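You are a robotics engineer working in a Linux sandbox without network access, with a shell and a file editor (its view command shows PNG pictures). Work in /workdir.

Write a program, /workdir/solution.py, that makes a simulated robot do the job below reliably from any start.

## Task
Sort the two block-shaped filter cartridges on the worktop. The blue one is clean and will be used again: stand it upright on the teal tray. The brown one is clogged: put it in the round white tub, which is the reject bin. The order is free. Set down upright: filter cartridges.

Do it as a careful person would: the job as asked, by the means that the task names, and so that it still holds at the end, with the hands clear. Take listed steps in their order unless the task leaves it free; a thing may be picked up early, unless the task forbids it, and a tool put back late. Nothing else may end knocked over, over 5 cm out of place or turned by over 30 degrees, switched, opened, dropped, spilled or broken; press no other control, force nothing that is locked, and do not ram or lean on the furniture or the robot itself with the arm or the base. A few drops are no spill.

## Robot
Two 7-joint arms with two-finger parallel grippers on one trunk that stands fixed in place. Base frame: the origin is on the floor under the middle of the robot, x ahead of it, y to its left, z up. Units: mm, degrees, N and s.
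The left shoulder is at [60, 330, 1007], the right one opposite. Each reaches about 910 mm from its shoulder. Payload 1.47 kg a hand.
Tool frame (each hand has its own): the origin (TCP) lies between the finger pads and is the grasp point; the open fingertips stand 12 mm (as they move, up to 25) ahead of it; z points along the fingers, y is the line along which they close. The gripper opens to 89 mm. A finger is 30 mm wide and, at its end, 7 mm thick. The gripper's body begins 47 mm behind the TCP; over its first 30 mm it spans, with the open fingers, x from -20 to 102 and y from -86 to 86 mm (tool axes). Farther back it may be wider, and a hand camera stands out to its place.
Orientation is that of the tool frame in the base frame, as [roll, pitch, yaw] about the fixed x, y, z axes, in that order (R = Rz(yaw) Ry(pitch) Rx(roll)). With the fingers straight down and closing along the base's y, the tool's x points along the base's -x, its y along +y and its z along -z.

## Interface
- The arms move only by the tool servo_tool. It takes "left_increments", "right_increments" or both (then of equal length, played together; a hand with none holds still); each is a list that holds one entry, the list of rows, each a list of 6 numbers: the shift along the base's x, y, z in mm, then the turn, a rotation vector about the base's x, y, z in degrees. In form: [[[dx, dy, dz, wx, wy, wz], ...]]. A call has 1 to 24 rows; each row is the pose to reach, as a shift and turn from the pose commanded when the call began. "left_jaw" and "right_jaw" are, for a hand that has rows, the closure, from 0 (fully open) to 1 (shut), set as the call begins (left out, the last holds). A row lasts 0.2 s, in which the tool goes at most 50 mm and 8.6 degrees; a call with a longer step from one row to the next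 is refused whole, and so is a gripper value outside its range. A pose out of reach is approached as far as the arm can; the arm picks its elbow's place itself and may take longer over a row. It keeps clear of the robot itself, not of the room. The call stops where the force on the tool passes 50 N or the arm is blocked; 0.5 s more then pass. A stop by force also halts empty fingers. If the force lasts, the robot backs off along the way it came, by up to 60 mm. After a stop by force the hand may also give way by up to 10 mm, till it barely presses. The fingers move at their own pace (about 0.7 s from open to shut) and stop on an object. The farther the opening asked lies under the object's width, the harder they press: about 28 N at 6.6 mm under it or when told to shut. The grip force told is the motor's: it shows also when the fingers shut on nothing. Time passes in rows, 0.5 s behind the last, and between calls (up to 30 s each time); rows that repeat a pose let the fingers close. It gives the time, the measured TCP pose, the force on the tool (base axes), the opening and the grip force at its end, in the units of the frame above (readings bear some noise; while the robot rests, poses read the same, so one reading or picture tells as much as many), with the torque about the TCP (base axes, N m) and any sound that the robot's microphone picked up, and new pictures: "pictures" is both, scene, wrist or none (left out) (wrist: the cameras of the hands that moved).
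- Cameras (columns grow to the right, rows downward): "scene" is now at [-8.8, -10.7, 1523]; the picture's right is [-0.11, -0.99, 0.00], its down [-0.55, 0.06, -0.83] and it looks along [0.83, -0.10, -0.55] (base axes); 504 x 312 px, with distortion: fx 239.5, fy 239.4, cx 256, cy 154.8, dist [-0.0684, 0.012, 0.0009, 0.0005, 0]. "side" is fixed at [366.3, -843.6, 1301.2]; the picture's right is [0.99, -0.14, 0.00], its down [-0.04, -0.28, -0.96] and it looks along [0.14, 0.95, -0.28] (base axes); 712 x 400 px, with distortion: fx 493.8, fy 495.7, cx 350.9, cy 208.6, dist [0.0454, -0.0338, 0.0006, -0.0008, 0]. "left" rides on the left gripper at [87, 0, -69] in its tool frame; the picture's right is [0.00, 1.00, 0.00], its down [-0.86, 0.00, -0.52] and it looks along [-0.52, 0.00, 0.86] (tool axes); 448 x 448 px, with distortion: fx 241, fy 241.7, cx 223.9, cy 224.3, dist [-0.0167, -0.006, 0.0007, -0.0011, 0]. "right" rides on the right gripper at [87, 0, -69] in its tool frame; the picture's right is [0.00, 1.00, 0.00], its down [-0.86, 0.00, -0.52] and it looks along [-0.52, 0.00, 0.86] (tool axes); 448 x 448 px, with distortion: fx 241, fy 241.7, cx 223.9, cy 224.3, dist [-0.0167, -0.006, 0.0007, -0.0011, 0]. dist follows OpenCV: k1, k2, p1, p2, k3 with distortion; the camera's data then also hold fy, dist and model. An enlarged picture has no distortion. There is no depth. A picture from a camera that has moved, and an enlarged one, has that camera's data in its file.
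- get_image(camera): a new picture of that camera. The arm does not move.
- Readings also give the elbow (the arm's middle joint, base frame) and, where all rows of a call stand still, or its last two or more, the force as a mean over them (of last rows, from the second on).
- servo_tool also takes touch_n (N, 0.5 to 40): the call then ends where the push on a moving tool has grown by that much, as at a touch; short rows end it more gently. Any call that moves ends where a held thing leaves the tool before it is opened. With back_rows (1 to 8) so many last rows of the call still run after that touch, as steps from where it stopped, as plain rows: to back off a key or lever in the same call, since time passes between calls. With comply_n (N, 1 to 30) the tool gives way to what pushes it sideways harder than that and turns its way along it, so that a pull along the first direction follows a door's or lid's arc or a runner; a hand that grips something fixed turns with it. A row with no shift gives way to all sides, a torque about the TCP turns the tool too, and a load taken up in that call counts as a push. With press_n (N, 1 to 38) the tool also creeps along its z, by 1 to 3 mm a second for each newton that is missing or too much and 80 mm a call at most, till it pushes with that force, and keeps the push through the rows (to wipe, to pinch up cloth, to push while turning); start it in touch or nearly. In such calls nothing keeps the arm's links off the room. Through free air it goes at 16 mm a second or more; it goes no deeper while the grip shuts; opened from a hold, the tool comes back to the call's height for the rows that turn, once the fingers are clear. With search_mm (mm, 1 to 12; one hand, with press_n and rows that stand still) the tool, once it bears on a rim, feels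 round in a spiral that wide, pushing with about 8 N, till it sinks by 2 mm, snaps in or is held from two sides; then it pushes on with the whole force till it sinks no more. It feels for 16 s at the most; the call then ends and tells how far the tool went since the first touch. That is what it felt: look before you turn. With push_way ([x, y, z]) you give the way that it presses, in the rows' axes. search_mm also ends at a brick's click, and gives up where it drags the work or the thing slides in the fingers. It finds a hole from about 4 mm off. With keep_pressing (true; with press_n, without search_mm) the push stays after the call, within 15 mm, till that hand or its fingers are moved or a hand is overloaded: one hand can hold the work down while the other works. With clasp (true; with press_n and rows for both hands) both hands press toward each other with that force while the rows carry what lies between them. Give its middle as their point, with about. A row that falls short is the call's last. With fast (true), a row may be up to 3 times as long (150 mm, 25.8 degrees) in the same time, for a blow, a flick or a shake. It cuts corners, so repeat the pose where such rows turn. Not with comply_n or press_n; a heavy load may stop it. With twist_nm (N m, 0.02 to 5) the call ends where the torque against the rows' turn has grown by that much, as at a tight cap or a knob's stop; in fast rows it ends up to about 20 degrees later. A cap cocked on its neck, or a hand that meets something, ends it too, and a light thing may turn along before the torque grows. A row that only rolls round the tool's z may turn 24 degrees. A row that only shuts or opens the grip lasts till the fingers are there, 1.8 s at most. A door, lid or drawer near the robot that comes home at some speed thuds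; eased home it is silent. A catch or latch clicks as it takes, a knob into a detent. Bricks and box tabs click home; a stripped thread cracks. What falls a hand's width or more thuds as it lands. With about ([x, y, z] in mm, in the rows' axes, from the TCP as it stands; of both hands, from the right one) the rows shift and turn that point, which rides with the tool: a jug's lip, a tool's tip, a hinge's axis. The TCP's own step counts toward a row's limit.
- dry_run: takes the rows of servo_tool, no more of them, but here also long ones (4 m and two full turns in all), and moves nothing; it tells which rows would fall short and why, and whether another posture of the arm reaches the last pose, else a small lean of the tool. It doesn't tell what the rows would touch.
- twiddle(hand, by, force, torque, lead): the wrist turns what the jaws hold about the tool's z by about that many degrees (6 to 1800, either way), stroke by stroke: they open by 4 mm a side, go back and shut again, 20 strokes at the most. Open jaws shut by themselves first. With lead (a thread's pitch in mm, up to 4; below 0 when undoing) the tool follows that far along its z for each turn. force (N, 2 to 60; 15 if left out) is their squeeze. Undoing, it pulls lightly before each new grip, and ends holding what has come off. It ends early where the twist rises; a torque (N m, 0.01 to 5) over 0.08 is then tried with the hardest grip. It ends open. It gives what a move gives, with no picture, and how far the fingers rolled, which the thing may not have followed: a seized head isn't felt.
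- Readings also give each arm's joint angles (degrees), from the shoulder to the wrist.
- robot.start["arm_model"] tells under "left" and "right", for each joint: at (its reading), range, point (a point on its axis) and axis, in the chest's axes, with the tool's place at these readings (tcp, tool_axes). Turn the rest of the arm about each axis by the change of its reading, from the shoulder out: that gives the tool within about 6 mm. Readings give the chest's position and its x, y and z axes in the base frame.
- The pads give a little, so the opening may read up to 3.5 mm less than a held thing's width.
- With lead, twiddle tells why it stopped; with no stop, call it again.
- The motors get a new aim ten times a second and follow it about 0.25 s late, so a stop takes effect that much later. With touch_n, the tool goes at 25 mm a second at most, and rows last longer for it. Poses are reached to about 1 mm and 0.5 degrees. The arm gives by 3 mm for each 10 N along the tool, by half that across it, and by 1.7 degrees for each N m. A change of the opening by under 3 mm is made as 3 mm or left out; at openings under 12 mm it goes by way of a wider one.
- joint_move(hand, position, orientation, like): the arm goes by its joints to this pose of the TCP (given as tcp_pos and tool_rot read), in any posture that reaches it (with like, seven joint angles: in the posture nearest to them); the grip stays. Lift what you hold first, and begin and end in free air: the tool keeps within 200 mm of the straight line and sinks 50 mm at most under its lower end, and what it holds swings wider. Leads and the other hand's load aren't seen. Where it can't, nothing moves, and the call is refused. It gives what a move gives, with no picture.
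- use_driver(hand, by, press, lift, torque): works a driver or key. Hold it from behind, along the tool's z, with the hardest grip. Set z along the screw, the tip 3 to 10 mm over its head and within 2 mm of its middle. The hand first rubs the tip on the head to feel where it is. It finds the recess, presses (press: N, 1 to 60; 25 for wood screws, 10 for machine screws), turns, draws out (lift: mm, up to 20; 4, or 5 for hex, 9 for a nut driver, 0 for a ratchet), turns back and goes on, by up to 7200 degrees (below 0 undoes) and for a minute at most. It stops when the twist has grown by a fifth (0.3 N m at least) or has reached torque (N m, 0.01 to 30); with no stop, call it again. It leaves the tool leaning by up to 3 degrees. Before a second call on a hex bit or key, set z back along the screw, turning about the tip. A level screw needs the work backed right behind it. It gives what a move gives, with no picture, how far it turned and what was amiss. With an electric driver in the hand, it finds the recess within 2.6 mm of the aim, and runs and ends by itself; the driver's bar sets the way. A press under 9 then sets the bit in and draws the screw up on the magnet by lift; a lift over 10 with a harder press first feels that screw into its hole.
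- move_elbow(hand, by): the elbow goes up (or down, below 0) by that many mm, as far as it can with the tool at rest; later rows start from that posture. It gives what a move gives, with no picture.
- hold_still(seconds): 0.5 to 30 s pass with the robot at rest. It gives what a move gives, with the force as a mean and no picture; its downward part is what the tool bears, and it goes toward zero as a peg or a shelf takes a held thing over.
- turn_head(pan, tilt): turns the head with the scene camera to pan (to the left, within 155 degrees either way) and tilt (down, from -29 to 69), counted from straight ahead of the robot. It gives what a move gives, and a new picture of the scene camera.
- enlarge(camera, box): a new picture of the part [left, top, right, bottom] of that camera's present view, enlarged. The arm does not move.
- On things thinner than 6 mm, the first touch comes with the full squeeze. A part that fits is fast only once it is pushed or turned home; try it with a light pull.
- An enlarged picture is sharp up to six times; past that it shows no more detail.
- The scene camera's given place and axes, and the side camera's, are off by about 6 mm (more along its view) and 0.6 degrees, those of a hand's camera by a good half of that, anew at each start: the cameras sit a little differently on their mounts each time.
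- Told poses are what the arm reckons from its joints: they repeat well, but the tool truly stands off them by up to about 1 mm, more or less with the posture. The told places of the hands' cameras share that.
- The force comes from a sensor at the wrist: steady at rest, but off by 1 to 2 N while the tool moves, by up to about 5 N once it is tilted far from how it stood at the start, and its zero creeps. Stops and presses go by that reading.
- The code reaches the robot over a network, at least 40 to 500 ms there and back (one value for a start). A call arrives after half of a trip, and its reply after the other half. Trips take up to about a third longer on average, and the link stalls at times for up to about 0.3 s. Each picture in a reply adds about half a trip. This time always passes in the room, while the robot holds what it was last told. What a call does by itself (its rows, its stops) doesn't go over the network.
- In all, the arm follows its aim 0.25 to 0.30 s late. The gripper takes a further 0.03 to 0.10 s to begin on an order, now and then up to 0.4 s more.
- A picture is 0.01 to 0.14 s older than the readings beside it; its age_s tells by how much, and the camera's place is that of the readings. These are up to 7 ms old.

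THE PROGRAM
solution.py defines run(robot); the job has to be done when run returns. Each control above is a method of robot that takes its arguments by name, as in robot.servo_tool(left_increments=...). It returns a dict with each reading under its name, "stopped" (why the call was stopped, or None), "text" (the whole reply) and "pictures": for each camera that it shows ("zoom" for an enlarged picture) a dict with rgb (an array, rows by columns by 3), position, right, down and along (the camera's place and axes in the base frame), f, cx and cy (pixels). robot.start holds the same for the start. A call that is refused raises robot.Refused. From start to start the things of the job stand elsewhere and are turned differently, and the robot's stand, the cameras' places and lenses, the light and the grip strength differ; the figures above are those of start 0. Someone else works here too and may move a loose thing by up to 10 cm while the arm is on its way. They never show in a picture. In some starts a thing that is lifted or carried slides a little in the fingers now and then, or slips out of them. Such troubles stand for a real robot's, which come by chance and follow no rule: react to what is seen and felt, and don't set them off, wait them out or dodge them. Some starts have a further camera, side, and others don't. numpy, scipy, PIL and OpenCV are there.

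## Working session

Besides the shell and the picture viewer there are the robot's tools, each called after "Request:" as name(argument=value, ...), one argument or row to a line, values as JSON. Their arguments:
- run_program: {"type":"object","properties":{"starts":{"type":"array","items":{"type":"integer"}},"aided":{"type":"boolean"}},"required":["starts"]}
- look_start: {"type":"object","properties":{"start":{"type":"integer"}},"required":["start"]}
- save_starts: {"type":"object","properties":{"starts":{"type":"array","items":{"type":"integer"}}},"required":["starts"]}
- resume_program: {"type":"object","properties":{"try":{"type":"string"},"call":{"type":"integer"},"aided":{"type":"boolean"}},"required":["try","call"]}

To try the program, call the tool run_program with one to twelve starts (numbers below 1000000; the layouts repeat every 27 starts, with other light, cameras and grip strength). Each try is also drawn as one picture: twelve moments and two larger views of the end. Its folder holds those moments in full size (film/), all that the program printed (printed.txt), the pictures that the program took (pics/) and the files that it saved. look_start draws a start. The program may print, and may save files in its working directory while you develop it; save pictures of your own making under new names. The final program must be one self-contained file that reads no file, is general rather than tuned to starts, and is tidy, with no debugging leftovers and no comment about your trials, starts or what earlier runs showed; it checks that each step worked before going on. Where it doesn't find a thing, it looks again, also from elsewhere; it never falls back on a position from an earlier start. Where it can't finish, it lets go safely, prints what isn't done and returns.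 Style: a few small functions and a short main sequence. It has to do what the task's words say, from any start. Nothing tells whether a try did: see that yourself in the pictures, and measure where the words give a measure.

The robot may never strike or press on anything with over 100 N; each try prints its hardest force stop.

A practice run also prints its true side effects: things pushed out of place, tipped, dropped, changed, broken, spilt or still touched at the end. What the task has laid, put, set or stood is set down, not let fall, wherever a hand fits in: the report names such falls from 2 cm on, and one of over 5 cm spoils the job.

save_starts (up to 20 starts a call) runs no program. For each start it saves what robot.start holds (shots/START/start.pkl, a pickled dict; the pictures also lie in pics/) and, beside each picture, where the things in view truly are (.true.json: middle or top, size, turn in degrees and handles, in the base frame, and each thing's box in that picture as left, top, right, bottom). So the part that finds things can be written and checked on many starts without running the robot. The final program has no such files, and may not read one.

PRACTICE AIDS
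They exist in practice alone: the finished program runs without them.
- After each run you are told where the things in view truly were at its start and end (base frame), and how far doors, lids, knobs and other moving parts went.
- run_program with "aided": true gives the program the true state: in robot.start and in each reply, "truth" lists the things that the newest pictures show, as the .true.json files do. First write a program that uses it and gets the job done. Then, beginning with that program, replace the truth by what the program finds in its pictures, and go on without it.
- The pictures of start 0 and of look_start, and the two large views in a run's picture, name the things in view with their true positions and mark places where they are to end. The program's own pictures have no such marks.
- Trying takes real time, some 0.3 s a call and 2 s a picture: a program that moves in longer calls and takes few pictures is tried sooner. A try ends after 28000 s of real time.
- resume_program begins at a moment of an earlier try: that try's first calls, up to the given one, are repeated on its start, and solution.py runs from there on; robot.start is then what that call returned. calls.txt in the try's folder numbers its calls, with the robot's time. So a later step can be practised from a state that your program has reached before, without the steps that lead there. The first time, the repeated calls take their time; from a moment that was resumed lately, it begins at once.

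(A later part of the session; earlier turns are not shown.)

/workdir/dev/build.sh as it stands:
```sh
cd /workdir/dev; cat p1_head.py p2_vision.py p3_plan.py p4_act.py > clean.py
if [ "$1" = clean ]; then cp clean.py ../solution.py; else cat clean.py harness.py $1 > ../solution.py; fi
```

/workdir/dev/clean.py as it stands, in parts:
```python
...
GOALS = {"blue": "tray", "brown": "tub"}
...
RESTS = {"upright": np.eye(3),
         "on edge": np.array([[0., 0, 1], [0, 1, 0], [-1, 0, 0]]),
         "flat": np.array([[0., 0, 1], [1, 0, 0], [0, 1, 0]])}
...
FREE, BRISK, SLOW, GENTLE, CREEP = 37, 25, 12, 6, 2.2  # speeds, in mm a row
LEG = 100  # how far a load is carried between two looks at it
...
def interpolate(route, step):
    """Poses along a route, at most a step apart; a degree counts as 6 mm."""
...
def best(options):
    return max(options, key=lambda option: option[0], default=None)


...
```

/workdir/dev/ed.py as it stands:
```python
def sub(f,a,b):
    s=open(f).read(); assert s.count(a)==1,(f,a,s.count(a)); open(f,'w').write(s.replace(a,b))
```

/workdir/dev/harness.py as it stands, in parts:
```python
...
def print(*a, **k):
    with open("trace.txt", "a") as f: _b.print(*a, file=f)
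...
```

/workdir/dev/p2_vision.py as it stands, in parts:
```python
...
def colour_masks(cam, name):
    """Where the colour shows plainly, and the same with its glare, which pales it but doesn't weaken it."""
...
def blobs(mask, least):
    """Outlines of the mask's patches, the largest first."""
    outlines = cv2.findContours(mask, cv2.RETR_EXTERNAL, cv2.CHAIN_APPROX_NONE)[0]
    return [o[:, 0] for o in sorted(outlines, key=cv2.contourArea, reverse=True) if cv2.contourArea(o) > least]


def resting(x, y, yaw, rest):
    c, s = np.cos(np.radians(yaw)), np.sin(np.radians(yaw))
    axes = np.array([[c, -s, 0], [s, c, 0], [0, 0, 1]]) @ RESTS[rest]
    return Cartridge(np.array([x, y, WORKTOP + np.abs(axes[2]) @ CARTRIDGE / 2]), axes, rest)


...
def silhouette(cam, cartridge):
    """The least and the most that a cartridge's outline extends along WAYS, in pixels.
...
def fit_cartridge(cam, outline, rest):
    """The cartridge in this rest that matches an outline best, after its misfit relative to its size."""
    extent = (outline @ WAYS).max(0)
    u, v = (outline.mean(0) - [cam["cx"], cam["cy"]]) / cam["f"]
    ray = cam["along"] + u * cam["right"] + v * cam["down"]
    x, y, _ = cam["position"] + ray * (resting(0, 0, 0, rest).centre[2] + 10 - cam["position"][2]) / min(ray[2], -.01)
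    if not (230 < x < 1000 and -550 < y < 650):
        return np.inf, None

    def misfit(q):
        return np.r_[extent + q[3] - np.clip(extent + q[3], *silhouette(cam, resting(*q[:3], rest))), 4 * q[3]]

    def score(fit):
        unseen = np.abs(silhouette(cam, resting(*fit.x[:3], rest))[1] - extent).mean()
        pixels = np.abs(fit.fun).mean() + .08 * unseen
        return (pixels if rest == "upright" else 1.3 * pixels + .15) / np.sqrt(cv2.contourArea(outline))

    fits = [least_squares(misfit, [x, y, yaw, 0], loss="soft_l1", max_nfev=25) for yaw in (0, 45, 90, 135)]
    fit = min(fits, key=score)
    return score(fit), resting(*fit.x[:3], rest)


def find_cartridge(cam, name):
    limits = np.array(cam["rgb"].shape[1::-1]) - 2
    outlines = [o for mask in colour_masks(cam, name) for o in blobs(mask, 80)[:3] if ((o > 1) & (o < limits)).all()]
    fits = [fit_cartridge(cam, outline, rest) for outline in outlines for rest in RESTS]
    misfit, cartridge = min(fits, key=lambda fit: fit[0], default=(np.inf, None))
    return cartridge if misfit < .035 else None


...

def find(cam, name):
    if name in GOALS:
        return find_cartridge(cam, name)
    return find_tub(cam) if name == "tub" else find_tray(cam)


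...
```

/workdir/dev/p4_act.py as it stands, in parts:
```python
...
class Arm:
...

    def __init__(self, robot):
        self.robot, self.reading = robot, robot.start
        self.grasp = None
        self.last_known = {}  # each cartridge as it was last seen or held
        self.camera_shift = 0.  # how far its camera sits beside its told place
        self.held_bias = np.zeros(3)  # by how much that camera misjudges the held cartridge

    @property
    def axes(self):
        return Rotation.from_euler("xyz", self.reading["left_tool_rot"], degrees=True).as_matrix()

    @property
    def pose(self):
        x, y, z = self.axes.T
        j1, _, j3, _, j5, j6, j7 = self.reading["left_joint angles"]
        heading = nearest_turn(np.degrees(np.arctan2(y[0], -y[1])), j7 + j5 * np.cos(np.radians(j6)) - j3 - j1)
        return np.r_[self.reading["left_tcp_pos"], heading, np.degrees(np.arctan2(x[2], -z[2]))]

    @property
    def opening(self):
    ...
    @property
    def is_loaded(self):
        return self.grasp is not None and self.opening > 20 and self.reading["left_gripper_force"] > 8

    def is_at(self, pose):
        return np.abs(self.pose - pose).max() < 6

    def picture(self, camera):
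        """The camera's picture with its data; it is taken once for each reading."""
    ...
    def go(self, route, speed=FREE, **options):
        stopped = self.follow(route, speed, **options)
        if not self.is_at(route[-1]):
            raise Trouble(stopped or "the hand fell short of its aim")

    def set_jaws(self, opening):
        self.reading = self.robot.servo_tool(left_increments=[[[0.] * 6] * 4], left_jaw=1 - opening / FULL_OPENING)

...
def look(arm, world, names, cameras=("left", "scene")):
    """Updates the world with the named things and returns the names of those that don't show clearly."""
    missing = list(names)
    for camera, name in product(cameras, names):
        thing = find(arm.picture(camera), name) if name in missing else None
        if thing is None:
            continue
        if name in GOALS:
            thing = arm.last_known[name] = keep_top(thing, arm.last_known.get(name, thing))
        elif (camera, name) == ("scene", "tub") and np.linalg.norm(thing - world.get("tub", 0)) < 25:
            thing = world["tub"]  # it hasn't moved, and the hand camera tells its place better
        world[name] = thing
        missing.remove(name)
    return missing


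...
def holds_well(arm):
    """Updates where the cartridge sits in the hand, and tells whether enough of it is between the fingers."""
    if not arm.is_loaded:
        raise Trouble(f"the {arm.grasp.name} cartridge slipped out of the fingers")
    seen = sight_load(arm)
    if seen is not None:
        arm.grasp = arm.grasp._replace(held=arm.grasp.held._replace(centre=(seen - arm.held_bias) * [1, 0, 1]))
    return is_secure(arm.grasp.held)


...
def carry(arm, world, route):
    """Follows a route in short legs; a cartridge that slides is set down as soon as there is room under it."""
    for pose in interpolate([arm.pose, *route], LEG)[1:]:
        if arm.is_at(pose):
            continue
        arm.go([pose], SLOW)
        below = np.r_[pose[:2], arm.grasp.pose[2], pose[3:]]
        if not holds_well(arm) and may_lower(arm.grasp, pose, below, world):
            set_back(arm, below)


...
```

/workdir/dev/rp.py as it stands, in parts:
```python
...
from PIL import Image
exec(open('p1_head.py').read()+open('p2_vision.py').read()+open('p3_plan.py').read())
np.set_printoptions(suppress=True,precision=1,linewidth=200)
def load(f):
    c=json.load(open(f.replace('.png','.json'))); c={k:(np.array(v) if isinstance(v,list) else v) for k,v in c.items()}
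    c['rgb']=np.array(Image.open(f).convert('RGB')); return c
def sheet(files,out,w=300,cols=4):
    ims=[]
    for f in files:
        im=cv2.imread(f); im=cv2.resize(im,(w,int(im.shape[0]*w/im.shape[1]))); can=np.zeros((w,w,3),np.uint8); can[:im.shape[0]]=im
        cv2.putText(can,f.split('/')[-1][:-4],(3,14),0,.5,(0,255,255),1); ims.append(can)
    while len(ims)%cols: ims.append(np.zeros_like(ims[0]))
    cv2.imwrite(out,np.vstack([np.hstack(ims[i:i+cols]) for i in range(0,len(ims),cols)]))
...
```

```bash
cd /workdir/dev; export OMP_NUM_THREADS=1; time python bench.py 012,013,014,015,016,017 2>&1 | tail -40; python rp.py 018_start104 brown 20 140 | cut -c1-150; head -3 ../runs/018_start104/printed.txt
```

```text
left 0 blue 59 ok 58 misfit [ 6. 13. 25.] err [4. 5. 7.] alt/best [13. 22. 58.] 0.3s
left 0 brown 123 ok 116 misfit [ 8. 19. 32.] err [3. 5. 8.] alt/best [11. 26. 51.] 0.2s
left 210 blue 110 ok 100 misfit [ 6. 11. 21.] err [ 3.  5. 13.] alt/best [13. 22. 76.] 0.2s
left 210 brown 149 ok 144 misfit [ 8. 13. 35.] err [3. 6. 8.] alt/best [17. 38. 72.] 0.2s
left 320 blue 66 ok 60 misfit [ 6. 14. 32.] err [4. 7. 7.] alt/best [18. 31. 58.] 0.2s
left 320 brown 121 ok 89 misfit [ 9. 18. 24.] err [4. 7. 9.] alt/best [13. 19. 35.] 0.3s
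scene 0 blue 91 ok 88 misfit [15. 25. 30.] err [ 8. 19. 30.] alt/best [14. 15. 26.] 0.2s
scene 0 brown 150 ok 113 misfit [14. 24. 33.] err [ 8. 17. 19.] alt/best [10. 18. 29.] 0.2s
012_start27 left 2 brown upright 237 0.039 upright [23.  1.] 0.072
012_start27 left 18 brown flat 128 0.057 flat [ 3. -9.] 0.493
014_start1 scene 4 brown on edge 771 0.010 upright [-4. -1.] 0.016
014_start1 left 7 brown on edge 297 0.030 upright [ 8. 19.] 0.045
014_start1 left 20 brown on edge 261 0.674 upright [-436.  131.] 9.000
014_start23 scene 4 blue upright 869 0.013 upright [ 17. -19.] 0.034
015_start24 left 57 brown flat 117 0.072 flat [15. 11.] 0.081
015_start24 left 66 brown flat 114 0.043 flat [4. 3.] 0.064
015_start24 left 70 brown flat 113 0.036 flat [4. 2.] 0.066
015_start40 scene 13 blue flat 760 0.030 upright [-43.  -8.] 0.031
015_start6 left 1 blue upright 274 0.021 upright [ -8. -10.] 0.037
015_start6 left 2 blue upright 244 0.104 flat [-0.  9.] 0.106
015_start8 scene 7 blue upright 872 0.012 upright [ 27. -14.] 0.035
016_start10 left 2 blue upright 277 0.052 upright [-17.  14.] 0.078
016_start10 left 5 blue upright 294 9.000 None [0. 0.] 9.000
016_start10 left 10 blue upright 317 0.225 upright [ 1. 28.] 0.375
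016_start10 left 11 blue upright 313 0.178 upright [ 5. 18.] 0.295
016_start10 left 12 blue upright 310 0.114 upright [5. 6.] 0.186
016_start10 left 13 blue upright 308 0.076 upright [4. 1.] 0.129
016_start10 left 14 blue upright 308 0.069 upright [3. 0.] 0.118
016_start10 left 15 blue upright 306 0.060 upright [3. 0.] 0.103
016_start10 left 16 blue upright 307 0.069 upright [ 3. -1.] 0.114
016_start20 left 4 brown upright 209 0.770 upright [-50. 139.] 0.868
016_start20 left 5 brown upright 250 0.492 flat [-92. 191.] 0.499
017_start1 left 14 brown flat 168 0.046 flat [-5. -0.] 0.084
017_start1 left 30 blue flat 121 9.000 None [0. 0.] 9.000
017_start1 left 124 brown flat 126 0.041 flat [-5. -0.] 0.677
017_start62 left 20 brown flat 251 1.166 upright [24. 14.] 1.401
027_ [ 475.  184. 1198.]  | A5842 in0 0.038 up [654.3 103.6] | A5976 in0 0.038 up [654.7 103.3] | A148 in1 0.986 up [376.  236.1]
032_ [ 494.  205. 1152.]  | A4450 in0 0.122 up [599.3 138.2] | A4502 in0 0.122 up [599.3 138.2]
039_ [ 438.  401. 1347.]  | A2776 in1 0.014 up [654.5  91.6] | A2820 in1 0.013 up [654.7  91.3] | A1008 in0 inf
049_ [ 477.  184. 1198.]  | A5780 in0 0.042 up [652.9 104.1] | A5886 in0 0.043 up [644.7 106.8] | A167 in1 0.962 up [370.4 237.6]
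054_ [ 495.  204. 1152.]  | A4694 in0 0.108 up [601.4 136.7] | A4756 in0 0.108 up [601.4 136.6]
061_ [ 439.  401. 1348.]  | A2730 in1 0.016 up [654.6  92.3] | A2773 in1 0.014 up [654.6  91.6] | A976 in0 inf
070_ [ 477.  183. 1199.]  | A5769 in0 0.043 up [648.4 111.3] | A5882 in0 0.040 up [646.1 108.9] | A180 in1 0.917 up [376.7 235.2]
076_ [ 494.  205. 1152.]  | A4484 in0 0.116 up [599.7 137.9] | A4541 in0 0.117 up [599.7 137.9]
080_ [ 503.  207. 1086.]  | A1856 in0 0.609 fl [618.  122.3] | A1879 in0 0.576 fl [617.4 125.6]
082_ [ 498.  204. 1122.]  | A3572 in0 0.265 up [589.7 137.9] | A3616 in0 0.260 up [589.5 137.7]
084_ [ 498.  205. 1136.]  | A4225 in0 0.172 up [592.8 142.2] | A4268 in0 0.173 up [592.8 142.2]
087_ [ 553.  118. 1136.]  | A11026 in0 0.076 up [631.6 106.6] | A11641 in0 0.073 up [632.  105.7]
090_ [ 604.   30. 1136.]  | A21904 in0 0.014 up [651.9 111.6] | A22492 in0 0.016 up [651.9 111.5]
092_ [ 651.  -56. 1135.]  | A8218 in0 0.059 up [636.7  74.4] | A8287 in0 0.058 up [636.5  74.5]
095_ [ 694. -142. 1136.]  | A4273 in0 0.130 on [674.2 124. ] | A4273 in0 0.130 on [674.2 124. ]
102_ [ 665. -123. 1206.] 
109_ [ 439.  400. 1347.]  | A2800 in0 0.014 up [654.4  92.1] | A122 in0 inf | A2836 in0 0.015 up [654.2  92. ] | A1024 in0 inf
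116_ [ 624.  121. 1206.]  | A5030 in1 0.020 up [640.6 104. ] | A5127 in1 0.018 up [640.4 103.9]
121_ [ 671.   89. 1152.]  | A8104 in1 0.019 on [640.2 105.4] | A8822 in1 0.021 on [639.6 104.9]
127_ [ 438.  401. 1348.]  | A2703 in1 0.016 up [654.4  92.3] | A2746 in1 0.014 up [654.3  91.6] | A932 in0 inf
133_ [ 624.  111. 1206.]  | A5218 in1 0.020 up [640.9 104.3] | A5273 in1 0.020 up [640.7 104.2]
138_ [ 671.   90. 1152.]  | A8136 in1 0.018 on [640.1 105.7] | A8818 in1 0.023 on [639.5 105.2]
Starting over: the blue cartridge isn't under the hand.
Starting over: the blue cartridge isn't under the hand.
Starting over: the brown cartridge isn't under the hand.
real	1m39.365s
user	3m0.505s
sys	0m3.750s
```

```bash
cd /workdir/dev; export OMP_NUM_THREADS=1; cat > /tmp/e.py <<'E'
from ed import sub
sub('p2_vision.py','''    """The cartridge in this rest that matches an outline best, after its misfit relative to its size."""
''','''    """The cartridge in this rest that matches an outline best, after its misfit relative to its size.

    Besides x, y and yaw, the fit allows for a blurred outline and for the camera being off along its view.
    """
''')
sub('p2_vision.py','''    def misfit(q):
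        return np.r_[extent + q[3] - np.clip(extent + q[3], *silhouette(cam, resting(*q[:3], rest))), 4 * q[3]]

    def score(fit):
        unseen = np.abs(silhouette(cam, resting(*fit.x[:3], rest))[1] - extent).mean()
''','''    def bounds(q):
        return silhouette({**cam, "position": cam["position"] + q[4] * cam["along"]}, resting(*q[:3], rest))

    def misfit(q):
        return np.r_[extent + q[3] - np.clip(extent + q[3], *bounds(q)), 4 * q[3], np.full(4, q[4] / 6)]

    def score(fit):
        unseen = np.abs(bounds(fit.x)[1] - extent).mean()
''')
sub('p2_vision.py','[x, y, yaw, 0], loss','[x, y, yaw, 0, 0], loss')
E
PYTHONPATH=. python /tmp/e.py; time python bench.py 012,013,014,015,016,017 2>&1 | tail -40;  cat > /tmp/r.py <<'E'
import sys; exec(open('rp.py').read().split("if __name__")[0])
for n,ids in (('blue','027 032 049 054 070 076'),('brown','039 116 121 133 138')):
  for i in ids.split():
    c=load(f'../runs/018_start104/pics/{i}_left.png')
    for m in colour_masks(c,n):
        ol=blobs(m,80)[0]; print(n,i,[(r[:2],round(s,3),k.centre[:2].round().tolist()) for r in RESTS for s,k in [fit_cartridge(c,ol,r)] if k and s<.1])
E
python /tmp/r.py | sed 's/np.float64//g'
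```

```text
left 0 blue 59 ok 57 misfit [ 4.  5. 14.] err [4. 5. 7.] alt/best [35. 42. 65.] 0.4s
left 0 brown 123 ok 116 misfit [ 5.  9. 32.] err [ 3.  6. 16.] alt/best [28. 35. 49.] 0.3s
left 210 blue 110 ok 100 misfit [ 4.  6. 20.] err [ 3.  6. 11.] alt/best [15. 34. 69.] 0.3s
left 210 brown 149 ok 145 misfit [ 5.  8. 31.] err [3. 6. 8.] alt/best [17. 33. 49.] 0.3s
left 320 blue 66 ok 60 misfit [ 6. 13. 30.] err [4. 7. 7.] alt/best [18. 30. 55.] 0.2s
left 320 brown 121 ok 89 misfit [ 8. 17. 24.] err [4. 6. 9.] alt/best [13. 19. 34.] 0.4s
scene 0 blue 91 ok 88 misfit [14. 23. 28.] err [ 8. 19. 30.] alt/best [14. 15. 26.] 0.2s
scene 0 brown 150 ok 113 misfit [13. 23. 32.] err [ 8. 17. 19.] alt/best [14. 18. 29.] 0.2s
012_start27 left 18 brown flat 128 0.131 on edge [  9. -88.] 0.149
014_start1 scene 4 brown on edge 771 0.009 upright [-4. -1.] 0.015
014_start1 left 7 brown on edge 297 0.027 upright [ 6. 17.] 0.036
014_start1 left 20 brown on edge 261 0.618 upright [-437.  130.] 9.000
014_start23 scene 4 blue upright 869 0.012 upright [ 17. -19.] 0.032
014_start43 scene 6 brown on edge 982 0.029 upright [-6.  1.] 0.030
014_start43 left 22 brown flat 136 0.015 upright [-11. -26.] 0.016
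015_start24 left 57 brown flat 117 0.032 flat [13.  8.] 0.119
015_start24 left 66 brown flat 114 0.035 flat [4. 3.] 0.103
015_start40 scene 13 blue flat 760 0.028 upright [-43.  -8.] 0.029
015_start6 left 2 blue upright 244 0.062 upright [0. 2.] 0.079
015_start8 scene 7 blue upright 872 0.011 upright [ 27. -14.] 0.033
016_start10 left 2 blue upright 277 0.045 upright [8. 1.] 0.062
016_start10 left 5 blue upright 294 9.000 None [0. 0.] 9.000
016_start10 left 10 blue upright 317 0.177 upright [11. 36.] 0.274
016_start10 left 11 blue upright 313 0.147 upright [13. 22.] 0.224
016_start10 left 12 blue upright 310 0.103 upright [8. 6.] 0.155
016_start10 left 13 blue upright 308 0.069 upright [5. 2.] 0.107
016_start10 left 14 blue upright 308 0.062 upright [5. 1.] 0.100
016_start10 left 15 blue upright 306 0.054 upright [4. 1.] 0.085
016_start10 left 16 blue upright 307 0.062 upright [ 4. -0.] 0.098
016_start20 left 4 brown upright 209 0.319 upright [-151.  188.] 0.463
016_start20 left 5 brown upright 250 0.193 upright [-162.  227.] 0.290
017_start1 left 13 brown flat 136 0.013 upright [ -8. -30.] 0.015
017_start1 left 14 brown flat 168 0.040 flat [-5. -1.] 0.058
017_start1 left 30 blue flat 121 9.000 None [0. 0.] 9.000
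017_start1 left 54 blue flat 114 0.021 upright [10. 13.] 0.023
017_start1 left 109 brown flat 137 0.012 upright [ -8. -30.] 0.013
017_start62 left 20 brown flat 251 0.597 upright [-72.  42.] 0.854
blue 027 [('up', (0.006), [466.0, 187.0]), ('on', (0.023), [464.0, 188.0])]
blue 027 [('up', (0.006), [466.0, 187.0]), ('on', (0.022), [464.0, 188.0])]
blue 032 [('up', (0.005), [466.0, 187.0]), ('on', (0.022), [461.0, 184.0])]
blue 032 [('up', (0.005), [466.0, 187.0]), ('on', (0.022), [461.0, 183.0])]
blue 049 [('up', (0.007), [466.0, 187.0]), ('on', (0.022), [464.0, 188.0])]
blue 049 [('up', (0.006), [466.0, 187.0]), ('on', (0.022), [464.0, 188.0])]
blue 054 [('up', (0.005), [466.0, 187.0]), ('on', (0.023), [461.0, 184.0])]
blue 054 [('up', (0.005), [466.0, 187.0]), ('on', (0.023), [461.0, 184.0])]
blue 070 [('up', (0.006), [466.0, 187.0]), ('on', (0.023), [464.0, 188.0])]
blue 070 [('up', (0.006), [466.0, 187.0]), ('on', (0.023), [464.0, 188.0])]
blue 076 [('up', (0.005), [466.0, 187.0]), ('on', (0.023), [461.0, 184.0])]
blue 076 [('up', (0.006), [466.0, 187.0]), ('on', (0.022), [461.0, 184.0])]
brown 039 [('up', (0.013), [654.0, 92.0]), ('on', (0.03), [659.0, 86.0])]
brown 039 [('up', (0.012), [654.0, 92.0]), ('on', (0.03), [659.0, 86.0])]
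brown 116 [('up', (0.01), [643.0, 103.0]), ('on', (0.02), [642.0, 102.0])]
brown 116 [('up', (0.008), [643.0, 103.0]), ('on', (0.022), [642.0, 102.0])]
brown 121 [('up', (0.009), [644.0, 103.0]), ('on', (0.017), [640.0, 105.0])]
brown 121 [('up', (0.007), [644.0, 103.0]), ('on', (0.019), [640.0, 105.0])]
brown 133 [('up', (0.009), [644.0, 102.0]), ('on', (0.02), [642.0, 104.0])]
brown 133 [('up', (0.008), [644.0, 102.0]), ('on', (0.021), [642.0, 104.0])]
brown 138 [('up', (0.009), [644.0, 104.0]), ('on', (0.017), [640.0, 106.0])]
brown 138 [('up', (0.006), [644.0, 103.0]), ('on', (0.022), [639.0, 105.0])]
real	2m8.067s
user	4m0.811s
sys	0m4.213s
```

```bash
cd /workdir/dev; export OMP_NUM_THREADS=1; cat > /tmp/e.py <<'E'
from ed import sub
sub('p2_vision.py','''        return silhouette({**cam, "position": cam["position"] + q[4] * cam["along"]}, resting(*q[:3], rest))
''','''        position = cam["position"] + 11 * np.tanh(q[4] / 11) * cam["along"]
        return silhouette({**cam, "position": position}, resting(*q[:3], rest))
''')
E
PYTHONPATH=. python /tmp/e.py; time python bench.py 012,013,014,015,016,017 2>&1 | grep -v "016_start10\|016_start20"; python /tmp/r.py | sed 's/np.float64//g' | tail -8
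```

```text
left 0 blue 59 ok 58 misfit [ 4.  6. 23.] err [4. 5. 7.] alt/best [14. 41. 69.] 0.3s
left 0 brown 123 ok 118 misfit [ 5. 12. 30.] err [3. 6. 8.] alt/best [10. 37. 55.] 0.3s
left 210 blue 110 ok 100 misfit [ 4.  7. 20.] err [ 3.  6. 11.] alt/best [15. 29. 83.] 0.3s
left 210 brown 149 ok 145 misfit [ 6.  9. 31.] err [ 3.  6. 18.] alt/best [17. 38. 66.] 0.3s
left 320 blue 66 ok 60 misfit [ 6. 13. 30.] err [4. 7. 7.] alt/best [18. 30. 57.] 0.2s
left 320 brown 121 ok 89 misfit [ 8. 17. 24.] err [ 4.  6. 11.] alt/best [13. 19. 35.] 0.4s
scene 0 blue 91 ok 88 misfit [14. 23. 28.] err [ 8. 19. 30.] alt/best [14. 15. 26.] 0.2s
scene 0 brown 150 ok 113 misfit [13. 23. 32.] err [ 8. 17. 19.] alt/best [14. 18. 29.] 0.2s
012_start27 left 2 brown upright 237 0.030 upright [18. -1.] 0.060
012_start27 left 18 brown flat 128 0.132 flat [-17.  38.] 0.466
014_start1 scene 4 brown on edge 771 0.009 upright [-4. -1.] 0.015
014_start1 left 7 brown on edge 297 0.027 upright [ 6. 17.] 0.039
014_start1 left 20 brown on edge 261 0.639 upright [-432.  134.] 9.000
014_start23 scene 4 blue upright 869 0.012 upright [ 17. -19.] 0.032
014_start43 scene 6 brown on edge 982 0.029 upright [-6.  1.] 0.030
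015_start24 left 57 brown flat 117 0.048 flat [14.  9.] 0.247
015_start24 left 66 brown flat 114 0.035 flat [4. 3.] 0.197
015_start40 scene 13 blue flat 760 0.028 upright [-43.  -8.] 0.029
015_start6 left 2 blue upright 244 0.088 upright [ -3. -23.] 0.091
015_start8 scene 7 blue upright 872 0.011 upright [ 27. -14.] 0.033
017_start1 left 14 brown flat 168 0.040 flat [-5. -1.] 0.065
017_start1 left 30 blue flat 121 9.000 None [0. 0.] 9.000
017_start62 left 20 brown flat 251 1.015 upright [16. 16.] 1.228
brown 116 [('up', (0.013), [643.0, 103.0]), ('on', (0.02), [642.0, 102.0])]
brown 116 [('up', (0.011), [642.0, 103.0]), ('on', (0.022), [642.0, 102.0])]
brown 121 [('up', (0.01), [644.0, 103.0]), ('on', (0.017), [640.0, 105.0])]
brown 121 [('up', (0.011), [644.0, 103.0]), ('on', (0.019), [640.0, 105.0])]
brown 133 [('up', (0.012), [643.0, 103.0]), ('on', (0.02), [642.0, 104.0])]
brown 133 [('up', (0.012), [643.0, 103.0]), ('on', (0.021), [642.0, 104.0])]
brown 138 [('up', (0.011), [644.0, 104.0]), ('on', (0.017), [640.0, 106.0])]
brown 138 [('up', (0.009), [644.0, 103.0]), ('on', (0.022), [639.0, 105.0])]
real	2m8.430s
user	4m1.405s
sys	0m3.810s
```

```bash
cd /workdir/dev; export OMP_NUM_THREADS=1; cat > /tmp/e.py <<'E'
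from ed import sub
sub('p4_act.py','''    @property
    def is_loaded(self):
        return self.grasp is not None and self.opening > 20 and self.reading["left_gripper_force"] > 8

''','''    def is_loaded(self):
        """Whether a cartridge is between the fingers; a grip that has gone slack is shut again to tell."""
        if self.grasp and self.opening > 20 and self.reading["left_gripper_force"] < 8:
            self.set_jaws(0)
        return self.grasp is not None and self.opening > 20

''')
s=open('p4_act.py').read().replace('arm.is_loaded:','arm.is_loaded():'); open('p4_act.py','w').write(s)
sub('p4_act.py','''    for pose in interpolate([arm.pose, *route], LEG)[1:]:
        if arm.is_at(pose):
            continue
        arm.go([pose], SLOW)
''','''    for pose in interpolate([arm.pose, *route], LEG):
        if not arm.is_at(pose):
            arm.go([pose], SLOW)
''')
sub('p2_vision.py','''def find_cartridge(cam, name):
''','''def find_cartridge(cam, name, earlier):
    """The best fit to the colour's outlines; in doubt, the cartridge rests as it did earlier."""
''')
sub('p2_vision.py','''    misfit, cartridge = min(fits, key=lambda fit: fit[0], default=(np.inf, None))
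    return cartridge if misfit < .035 else None
''','''    options = [(-misfit * (.7 if earlier and cartridge.rest == earlier.rest else 1), cartridge)
               for misfit, cartridge in fits if misfit < .035]
    return best(options)[1] if options else None
''')
sub('p2_vision.py','''def find(cam, name):
    if name in GOALS:
        return find_cartridge(cam, name)
''','''def find(cam, name, world):
    if name in GOALS:
        return find_cartridge(cam, name, world.get(name))
''')
sub('p4_act.py','find(arm.picture(camera), name) if','find(arm.picture(camera), name, world) if')
E
PYTHONPATH=. python /tmp/e.py; sh build.sh; cat sm.sh tr.sh
```

```text
for r in /workdir/runs/$1_*; do echo "$(basename $r): $(grep -E '^[A-Z]' $r/trace.txt | sed 's/Starting over: //;s/stopped in row [0-9]* (left hand): //' | cut -c1-60 | uniq -c | sed 's/  */ /' | tr '\n' '|')"; done
# compact trace: only notable lines (all with a 2nd argument)
f=/workdir/runs/$1/trace.txt
if [ -n "$2" ]; then sed -n "$2p" $f; else grep -nE "^[A-Za-z]|look|hold|plan|TRUTH|dry|stopped" $f; fi | sed -e 's/ T \[[^]]*\]//' -e 's/; the commanded.*//' -e 's/ F \[[^]]*\]//' -e 's/  */ /g' -e 's/\([0-9]\)\.\([] ]\)/\1\2/g' -e 's/upright/up/g' | cut -c1-200
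```

Request:
run_program(
  starts=[100,104,105],
  aided=true,
)

```text
start 100: the program ran to its end; ended at 182 s after 142 calls; force stops 0; side effects: none; picture: runs/021_start100/film.png
truly, at the start (base frame, mm): filter cartridge middle [473.0, 405.0, 960.0], turned -109.0 degrees; meal tray middle [691.0, -236.0, 920.0], turned 10.0 degrees; clogged filter cartridge middle [521.0, 83.0, 960.0], turned -161.0 degrees; plastic tub middle [766.0, 178.0, 980.0], turned -170.0 degrees
truly, at the end (base frame, mm): filter cartridge middle [633.0, -206.0, 965.0], turned 137.0 degrees; meal tray middle [691.0, -236.0, 920.0], turned 10.0 degrees; clogged filter cartridge middle [789.0, 174.0, 964.0], turned 168.0 degrees; plastic tub middle [766.0, 178.0, 980.0], turned -170.0 degrees; coffee maker lid middle [142.0, 668.0, 1152.0], turned to -0.0 degrees (shut 0.0, open 88.0); coffee maker power switch middle [177.0, 554.0, 926.0], turned to -0.0 degrees (shut 0.0, open 50.0); coffee carafe middle [162.0, 634.0, 1003.0], turned 0.0 degrees; mug middle [340.0, 808.0, 1399.0], turned 68.0 degrees
truly, parts that move: coffee maker lid turns from 0 (shut) to 88 (open) degrees: -0 at the start, -0 to -0 on the way, -0 at the end; coffee maker power switch turns from 0 (shut) to 50 (open) degrees: -0 at the start, -0 to -0 on the way, -0 at the end; crockery cupboard cutlery drawer slides from 0 (shut) to 440 (open) mm: 0 at the start, 0 to 0 on the way, 0 at the end; toaster browning dial turns from 0 (shut) to 250 (open) degrees: 100 at the start, 100 to 100 on the way, 100 at the end; toaster cancel button slides from 0 (shut) to 2 (open) mm: -0 at the start, -0 to -0 on the way, -0 at the end

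start 104: the program ran to its end; ended at 193 s after 107 calls; force stops 0; side effects: none; picture: runs/021_start104/film.png
truly, at the start (base frame, mm): filter cartridge middle [464.0, 187.0, 960.0], turned 28.0 degrees; meal tray middle [672.0, -144.0, 920.0], turned -6.0 degrees; clogged filter cartridge middle [644.0, 103.0, 960.0], turned 150.0 degrees; plastic tub middle [679.0, 335.0, 980.0], turned -93.0 degrees
truly, at the end (base frame, mm): filter cartridge middle [659.0, -119.0, 965.0], turned -37.0 degrees; meal tray middle [672.0, -144.0, 920.0], turned -6.0 degrees; clogged filter cartridge middle [696.0, 333.0, 964.0], turned -180.0 degrees; plastic tub middle [679.0, 335.0, 980.0], turned -93.0 degrees; coffee maker lid middle [92.0, 668.0, 1152.0], turned to -0.0 degrees (shut 0.0, open 88.0); mug middle [290.0, 808.0, 1399.0], turned 68.0 degrees; coffee maker power switch middle [127.0, 554.0, 926.0], turned to -0.0 degrees (shut 0.0, open 50.0); toaster browning dial middle [666.0, 628.0, 948.0], turned to 100.0 degrees (shut 0.0, open 250.0)
truly, parts that move: coffee maker lid turns from 0 (shut) to 88 (open) degrees: -0 at the start, -0 to -0 on the way, -0 at the end; coffee maker power switch turns from 0 (shut) to 50 (open) degrees: -0 at the start, -0 to -0 on the way, -0 at the end; toaster browning dial turns from 0 (shut) to 250 (open) degrees: 100 at the start, 100 to 100 on the way, 100 at the end; crockery cupboard cutlery drawer slides from 0 (shut) to 440 (open) mm: 0 at the start, 0 to 0 on the way, 0 at the end; toaster lever slides from 0 (shut) to 76 (open) mm: -0 at the start, -0 to -0 on the way, -0 at the end

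start 105: the program ran to its end; ended at 295 s after 219 calls; force stops 0; side effects: none; picture: runs/021_start105/film.png
truly, at the start (base frame, mm): filter cartridge middle [459.0, 353.0, 960.0], turned 96.0 degrees; meal tray middle [743.0, -183.0, 920.0], turned -4.0 degrees; clogged filter cartridge middle [496.0, 64.0, 960.0], turned -151.0 degrees; plastic tub middle [853.0, 159.0, 980.0], turned 91.0 degrees
truly, at the end (base frame, mm): filter cartridge middle [755.0, -202.0, 965.0], turned 143.0 degrees; meal tray middle [743.0, -183.0, 920.0], turned -3.0 degrees; clogged filter cartridge middle [880.0, 151.0, 964.0], turned 168.0 degrees; plastic tub middle [853.0, 159.0, 980.0], turned 91.0 degrees; two-handled beaker middle [701.0, 616.0, 1416.0], turned -45.0 degrees; coffee maker lid middle [142.0, 718.0, 1152.0], turned to -0.0 degrees (shut 0.0, open 88.0); coffee maker power switch middle [177.0, 604.0, 926.0], turned to -0.0 degrees (shut 0.0, open 50.0)
truly, parts that move: coffee maker lid turns from 0 (shut) to 88 (open) degrees: -0 at the start, -0 to -0 on the way, -0 at the end; coffee maker power switch turns from 0 (shut) to 50 (open) degrees: -0 at the start, -0 to -0 on the way, -0 at the end; toaster browning dial turns from 0 (shut) to 250 (open) degrees: 100 at the start, 100 to 100 on the way, 100 at the end; toaster cancel button slides from 0 (shut) to 2 (open) mm: -0 at the start, -0 to -0 on the way, -0 at the end; crockery cupboard cutlery drawer slides from 0 (shut) to 440 (open) mm: 0 at the start, 0 to 0 on the way, 0 at the end
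```

```bash
cd /workdir/dev; sh sm.sh 021; sh tr.sh 021_start105 | head -90
```

```text
021_start100:  1 the blue cartridge slid in the fingers and was set down for |
021_start104: 
021_start105:  1 the blue cartridge slid in the fingers and was set down for | 3 the brown cartridge slid in the fingers and was set down for|
12: look tub [-5 -3] tray [ 7 -14] blue up [-4 -2 0] -1 brown up [ -1 -14 0] 3
13: plan blue->tray 67 [454 365 987 -85 45] 3 [ 449 424 1036 -85 45] [ 709 -158 1036 -37 45] 2.5s
21: look [tub MISSING] blue up [-3 4 0] -1
22: plan blue->tray 77 [455 374 984 -85 55] 2 [ 454 386 1034 -85 55] [ 737 -186 1034 -37 55] 1.1s
24: look blue up [-3 5 0] -1
29: hold False [-19.6 -0 -58.3] err [-0 7 0] cam -1.6
30: 50.8 servo [ 454 386 1018] J [ -8 1 -28 119 46 95 -131] E [ 106 361 1300] o 34.0 27.7 stopped in row 3 (left hand): the force on the tool changed by as much as was asked
32:Starting over: the blue cartridge slid in the fingers and was set down for a new grip.
41: look tub [-5 -3] tray [ 7 -14] blue up [-4 -1 0] 0 brown up [ -1 -14 0] 1
42: plan blue->tray 67 [451 373 987 -85 45] 3 [ 446 432 1036 -85 45] [ 709 -158 1036 -37 45] 2.6s
53: look [tub MISSING] blue up [-1 5 0] 0
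54: plan blue->tray 77 [454 382 984 -85 55] 2 [ 453 393 1034 -85 55] [ 737 -186 1034 -37 55] 1.1s
56: look blue up [-0 5 0] -0
60: hold True [-17.1 -0 -24.1] err [-0 6 1] cam -1.9
61: hold True [-17.1 -0 -24.1] err [-0 6 1] cam -1.9
63: hold True [-17.4 -0 -24.6] err [0 6 0] cam -1.9
64: look tray [ 7 -14]
65: hold True [-17.4 -0 -24.6] err [0 6 0] cam -1.9
66: hold True [-17.4 -0 -24.6] err [0 6 0] cam -1.9
68: hold True [-17.7 -0 -24.1] err [-0 5 0] cam -1.9
70: hold True [-16.8 -0 -23.8] err [-1 6 1] cam -1.9
72: hold True [-15.9 -0 -22.9] err [-3 6 2] cam -1.9
74: hold True [-16.4 -0 -24.4] err [-3 5 1] cam -1.9
76: hold True [-16.6 -0 -24.1] err [-3 5 1] cam -1.9
78: hold True [-15.9 -0 -23.5] err [-4 5 2] cam -1.9
80: hold True [-16.3 -0 -23.3] err [-5 3 1] cam -1.9
81: look tray [ 6 -15]
82: hold True [-16.3 -0 -23.3] err [-5 3 1] cam -1.9
83: hold True [-16.3 -0 -23.3] err [-5 3 1] cam -1.9
84: hold True [-16.3 -0 -23.3] err [-5 3 1] cam -1.9
85: hold True [-16.3 -0 -23.3] err [-5 3 1] cam -1.9
86: look tray [ 6 -15]
87: hold True [-16.3 -0 -23.3] err [-5 3 1] cam -1.9
88: hold True [-16.3 -0 -23.3] err [-5 3 1] cam -1.9
89: hold True [-16.3 -0 -23.3] err [-5 3 1] cam -1.9
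90: hold True [-16.3 -0 -23.3] err [-5 3 1] cam -1.9
92: 120.8 servo [ 737 -188 990] J [ 48 54 -16 61 32 12 -20] E [ 248 141 1139] o 34.0 27.8 stopped in row 14 (left hand): the force on the tool changed by as much as was asked
95: look blue up [-4 2 -5] -0
103: look tub [-5 -3] tray [ 6 -13] blue up [ 11 -15 -5] -0 brown up [ -1 -14 0] 2
104: plan brown->tub -2 [492 48 995 31 40] 2 [ 634 203 1038 -12 40] [ 839 158 1164 -12 80] 1.0s
110: look [tub MISSING] brown up [-5 -3 0] 0
111: plan brown->tub 3 [488 59 995 29 40] 2 [ 634 203 1038 -12 40] [ 839 158 1164 -12 80] 1.0s
113: look brown up [-5 -3 0] 0
117: hold True [ 3.9 0 -34.5] err [-5 -4 2] cam -1.3
118: hold True [ 3.9 0 -34.5] err [-5 -4 2] cam -1.3
120: hold True [ 4 0 -34.8] err [-4 -2 1] cam -1.3
122: hold True [ 4 0 -34] err [-5 -1 2] cam -1.3
124: hold False [-32.8 -0 -76.7] err [-15 4 -7] cam -1.3
125: 167.9 servo [ 635 204 1036] J [ 6 -2 6 125 1 17 -1] E [ 103 320 1301] o 34.0 28.3 stopped in row 4 (left hand): the force on the tool changed by as much as was asked
127: TRUTH brown ([617.0, 208.0, 960.0], 171.0, 0)
128:Starting over: the brown cartridge slid in the fingers and was set down for a new grip.
133: look tub [-5 -3] tray [ 7 -13] blue up [ 10 -15 -5] -1 brown up [-5 -2 0] -2
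134: plan brown->tub 3 [608 207 995 -11 40] 2 [ 634 203 1038 -12 40] [ 839 158 1164 -12 80] 0.6s
139: look brown up [-5 -0 0] -1 tub [-7 -1]
140: plan brown->tub 8 [608 208 995 -10 40] 2 [ 632 205 1038 -12 40] [ 837 160 1164 -12 80] 0.6s
142: look brown up [-5 -1 0] -1
146: hold False [ 15.6 0 -74.3] err [-2 0 -6] cam -2.0
147: 197.7 servo [ 599 208 1031] J [ 3 -8 10 133 -2 14 4] E [ 69 321 1304] o 34.0 28.1 stopped in row 3 (left hand): the force on the tool changed by as much as was asked
149: TRUTH brown ([617.0, 206.0, 960.0], 170.0, 0)
150:Starting over: the brown cartridge slid in the fingers and was set down for a new grip.
155: look tub [-5 -3] tray [ 6 -14] blue up [ 9 -14 -5] -1 brown up [-4 -2 0] -1
156: plan brown->tub 3 [609 205 995 -11 40] 2 [ 634 203 1038 -12 40] [ 839 158 1164 -12 80] 0.6s
161: look brown up [-5 0 0] -1 tub [-7 -1]
162: plan brown->tub 8 [608 207 995 -11 40] 2 [ 632 205 1038 -12 40] [ 837 160 1164 -12 80] 0.7s
164: look brown up [-5 0 0] -1
168: hold False [ 7.9 -0 -64.6] err [-4 1 -1] cam -1.9
169: 226.6 servo [ 601 209 1024] J [ 3 -7 9 134 -1 13 3] E [ 74 321 1304] o 34.0 27.8 stopped in row 6 (left hand): the force on the tool changed by as much as was asked
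171: TRUTH brown ([613.0, 206.0, 960.0], 169.0, 0)
172:Starting over: the brown cartridge slid in the fingers and was set down for a new grip.
177: look tub [-5 -3] tray [ 6 -13] blue up [ 10 -15 -5] -1 brown up [-4 -2 0] -1
178: plan brown->tub 3 [605 205 995 -12 40] 2 [ 634 203 1038 -12 40] [ 839 158 1164 -12 80] 0.6s
183: look brown up [-5 0 0] -0 tub [-7 -1]
184: plan brown->tub 8 [604 207 995 -11 40] 2 [ 632 205 1038 -12 40] [ 837 160 1164 -12 80] 0.7s
186: look brown up [-5 0 0] -0
190: hold True [ 3.8 -0 -35 ] err [-6 1 0] cam -2.1
191: hold True [ 3.8 -0 -35 ] err [-6 1 0] cam -2.1
193: hold True [ 4.2 -0 -36 ] err [-5 0 -1] cam -2.1
194: look tub [-7 1]
195: hold True [ 4.2 -0 -36 ] err [-5 0 -1] cam -2.1
197: hold True [ 3.4 -0 -33.8] err [-5 1 1] cam -2.1
199: hold True [ 3.9 -0 -33.7] err [-5 1 1] cam -2.1
200: hold True [ 3.9 -0 -33.7] err [-5 1 1] cam -2.1
201: look tub [-5 -1]
202: hold True [ 3.9 -0 -33.7] err [-5 1 1] cam -2.1
203: hold True [ 3.9 -0 -33.7] err [-5 1 1] cam -2.1
204: hold True [ 3.9 -0 -33.7] err [-5 1 1] cam -2.1
206: hold True [ 4 -0 -34.8] err [-6 0 0] cam -2.1
208: hold True [ 4.4 -0 -36.4] err [-4 1 -3] cam -2.1
210: hold True [ 4.3 -0 -36.3] err [-3 1 -4] cam -2.1
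211: look [tub MISSING]
```

```bash
cd /workdir/dev; python rp.py 018_start105 brown 280 420 | cut -c1-130 | head -40
```

```text
282_ [ 587.  274. 1184.]  | A6944 in1 0.025 fl [560.8 236.4] | A7622 in1 0.008 fl [559.5 235.8]
286_ [ 593.  278. 1095.]  | A11082 in1 0.069 fl [567.5 242.4] | A16711 in1 0.006 fl [559.1 235. ]
289_ [ 597.  281. 1025.]  | A23300 in1 0.067 on [562.4 239.9] | A27780 in1 0.051 on [562.  240.6]
297_ [ 438.  399. 1348.]  | A2860 in1 0.014 fl [538.8 242.6] | A2934 in1 0.011 fl [538.7 241.7] | A838 in1 0.129 up [247.1 555.8]
304_ [ 556.  262. 1195.]  | A6974 in1 0.008 fl [542.3 240.2] | A7176 in1 0.007 fl [541.6 239.5]
309_ [ 582.  284. 1076.]  | A12376 in1 0.063 fl [552.9 251.2] | A19808 in1 0.013 fl [542.2 240.3]
312_ [ 583.  284. 1005.]  | A34590 in1 0.026 fl [550.4 248.8] | A42460 in1 0.017 fl [550.2 248.5]
314_ [ 583.  286. 1040.]  | A35311 in1 0.022 up [548.4 248.6] | A42350 in1 0.019 up [548.3 248.6]
316_ [ 584.  286. 1050.]  | A35434 in1 0.059 up [563.8 266.6] | A42453 in1 0.057 up [564.8 265.4]
318_ [ 598.  270. 1051.]  | A36054 in1 0.065 up [575.4 258.8] | A112 in1 1.158 up [531.7 208.6] | A45115 in1 0.056 up [574.9 255.7
321_ [ 610.  249. 1049.]  | A36060 in1 0.096 up [582.4 245.6] | A88 in1 1.407 up [549. 163.] | A49518 in1 0.048 up [556.6 235.1] |
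323_ [ 614.  227. 1049.]  | A43154 in1 0.040 up [560.3 228.3] | A624 in1 0.435 up [517.6 201.5] | A51543 in1 0.035 up [559.8 228.1
325_ [ 610.  206. 1049.]  | A44929 in1 0.027 up [560.6 221.7] | A53571 in1 0.026 up [560.5 221.6]
327_ [ 601.  188. 1050.]  | A48428 in1 0.027 up [556.8 215.9] | A56201 in1 0.026 up [556.6 215.8]
329_ [ 585.  172. 1050.]  | A52078 in1 0.028 up [550.9 211.5] | A57118 in1 0.028 up [550.6 211.5]
331_ [ 566.  161. 1049.]  | A55056 in1 0.022 up [544.1 208.6] | A57854 in1 0.024 up [543.8 208.8]
341_ [ 437.  398. 1348.]  | A2770 in1 0.014 fl [539.4 212.6] | A737 in1 inf | A2868 in1 0.013 fl [539.  211.9] | A1267 in1 inf
348_ [ 557.  171. 1184.]  | A7562 in1 0.010 fl [540.1 216.7] | A7738 in1 0.006 fl [539.6 216.3]
352_ [ 562.  167. 1096.]  | A16988 in1 0.006 fl [540.4 217.8] | A17348 in1 0.003 fl [539.9 217.3]
355_ [ 565.  162. 1026.]  | A44124 in1 0.006 fl [539.9 217.2] | A45408 in1 0.004 fl [539.5 216.7]
357_ [ 564.  166. 1061.]  | A44642 in1 0.047 fl [531.9 233. ] | A45800 in1 0.047 fl [531.4 232.5]
359_ [ 564.  166. 1071.]  | A45092 in1 0.060 fl [528.9 237.8] | A46190 in1 0.061 fl [528.2 237.4]
361_ [ 543.  163. 1070.]  | A45553 in1 0.058 fl [530.2 243.2] | A46390 in1 0.060 fl [529.8 242.8]
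363_ [ 520.  167. 1071.]  | A45686 in1 0.059 fl [529.4 247.1] | A46758 in1 0.060 fl [529.  246.8]
365_ [ 499.  175. 1071.]  | A45596 in1 0.060 fl [530.2 249.8] | A46854 in1 0.060 fl [529.9 249.7]
368_ [ 480.  189. 1071.]  | A43674 in1 0.065 fl [529.7 251.9] | A1788 in1 0.375 up [484.  196.7] | A46960 in1 0.060 fl [529.1 251.
370_ [ 465.  206. 1071.]  | A45763 in1 0.060 fl [530.3 253. ] | A47028 in1 0.061 fl [530.  252.7] | A228 in1 2.242 fl [390.3 253.5
376_ [ 508.  236. 1207.]  | A7193 in1 0.010 fl [514.8 242.9] | A7322 in1 0.008 fl [514.3 242.1] | A482 in1 0.303 up [407.8 287.7]
387_ [ 437.  400. 1348.]  | A2827 in1 0.017 fl [507.2 235.9] | A692 in1 inf | A2922 in1 0.012 fl [507.3 234. ] | A1199 in1 inf
393_ [ 490.  224. 1198.]  | A6980 in1 0.008 fl [510.2 233.2] | A7138 in1 0.007 fl [509.5 232.7] | A120 in1 0.982 up [406.4 277.7]
398_ [ 504.  231. 1110.]  | A16072 in1 0.005 fl [509.5 233.4] | A16571 in1 0.003 fl [508.8 232.7]
401_ [ 515.  237. 1040.]  | A43522 in1 0.010 fl [511.1 234. ] | A45726 in1 0.012 fl [511.1 234.1]
403_ [ 509.  235. 1074.]  | A44284 in1 0.036 fl [504.4 230.1] | A46236 in1 0.037 fl [504.3 230. ]
405_ [ 468.  207. 1140.]  | A45738 in1 0.091 up [463.6 202.1] | A47143 in1 0.097 fl [459.2 201.3]
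407_ [ 496.  217. 1127.]  | A43763 in1 0.090 up [461.9 195.1] | A45356 in1 0.088 up [461.9 195.2] | A170 in1 1.250 up [426.  255.6
409_ [ 522.  220. 1106.]  | A45350 in1 0.080 up [456.2 183. ] | A46226 in1 0.080 up [456.4 182.9] | A204 in1 0.888 up [230.  150.7
411_ [ 544.  221. 1082.]  | A46297 in1 0.082 up [435.7 162.3] | A46942 in1 0.059 up [440.5 165. ]
414_ [ 558.  218. 1053.]  | A44976 in1 0.075 up [406.3 140.9] | A45270 in1 0.075 up [406.9 141.3] | A315 in0 0.970 up [471.8 247.7
416_ [ 566.  211. 1025.]  | A45336 in1 0.102 up [307.   93.9] | A45733 in1 0.092 up [491.6 164.3] | A2396 in0 0.214 fl [408.9 288.
418_ [566. 202. 996.]  | A45834 in1 inf | A239 in1 0.527 fl [ 369.3 -111.6] | A46246 in1 inf | A3063 in0 0.180 fl [408.  240.7]
```

```bash
cd /workdir/dev; cat > /tmp/s.py <<'E'
exec(open('rp.py').read().split("if __name__")[0])
R='../runs/018_start105/pics/'
fs=[f for f in sorted(glob.glob(R+'*_left.png')) if 401<=int(f.split('/')[-1][:3])<=450][:16]
sheet(fs,'/tmp/a.png',w=260)
for f in fs:
    c=load(f); print(f[-12:-9],c['position'].round(),c['along'].round(2)*100)
E
python /tmp/s.py
```

```text
401 [ 515.  237. 1040.] [  -2.   -1. -100.]
403 [ 509.  235. 1074.] [  -2.   -1. -100.]
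405 [ 468.  207. 1140.] [  -2.   -1. -100.]
407 [ 496.  217. 1127.] [-23. -15. -96.]
409 [ 522.  220. 1106.] [-45. -25. -86.]
411 [ 544.  221. 1082.] [-64. -34. -69.]
414 [ 558.  218. 1053.] [-78. -39. -49.]
416 [ 566.  211. 1025.] [-89. -39. -24.]
418 [566. 202. 996.] [-92. -39.   2.]
420 [574. 204. 999.] [-93. -37.   2.]
436 [ 437.  400. 1348.] [ 10.   0. -99.]
441 [ 512.  279. 1308.] [ 15.   1. -99.]
447 [ 769.  172. 1226.] [ 39.  -8. -92.]
```

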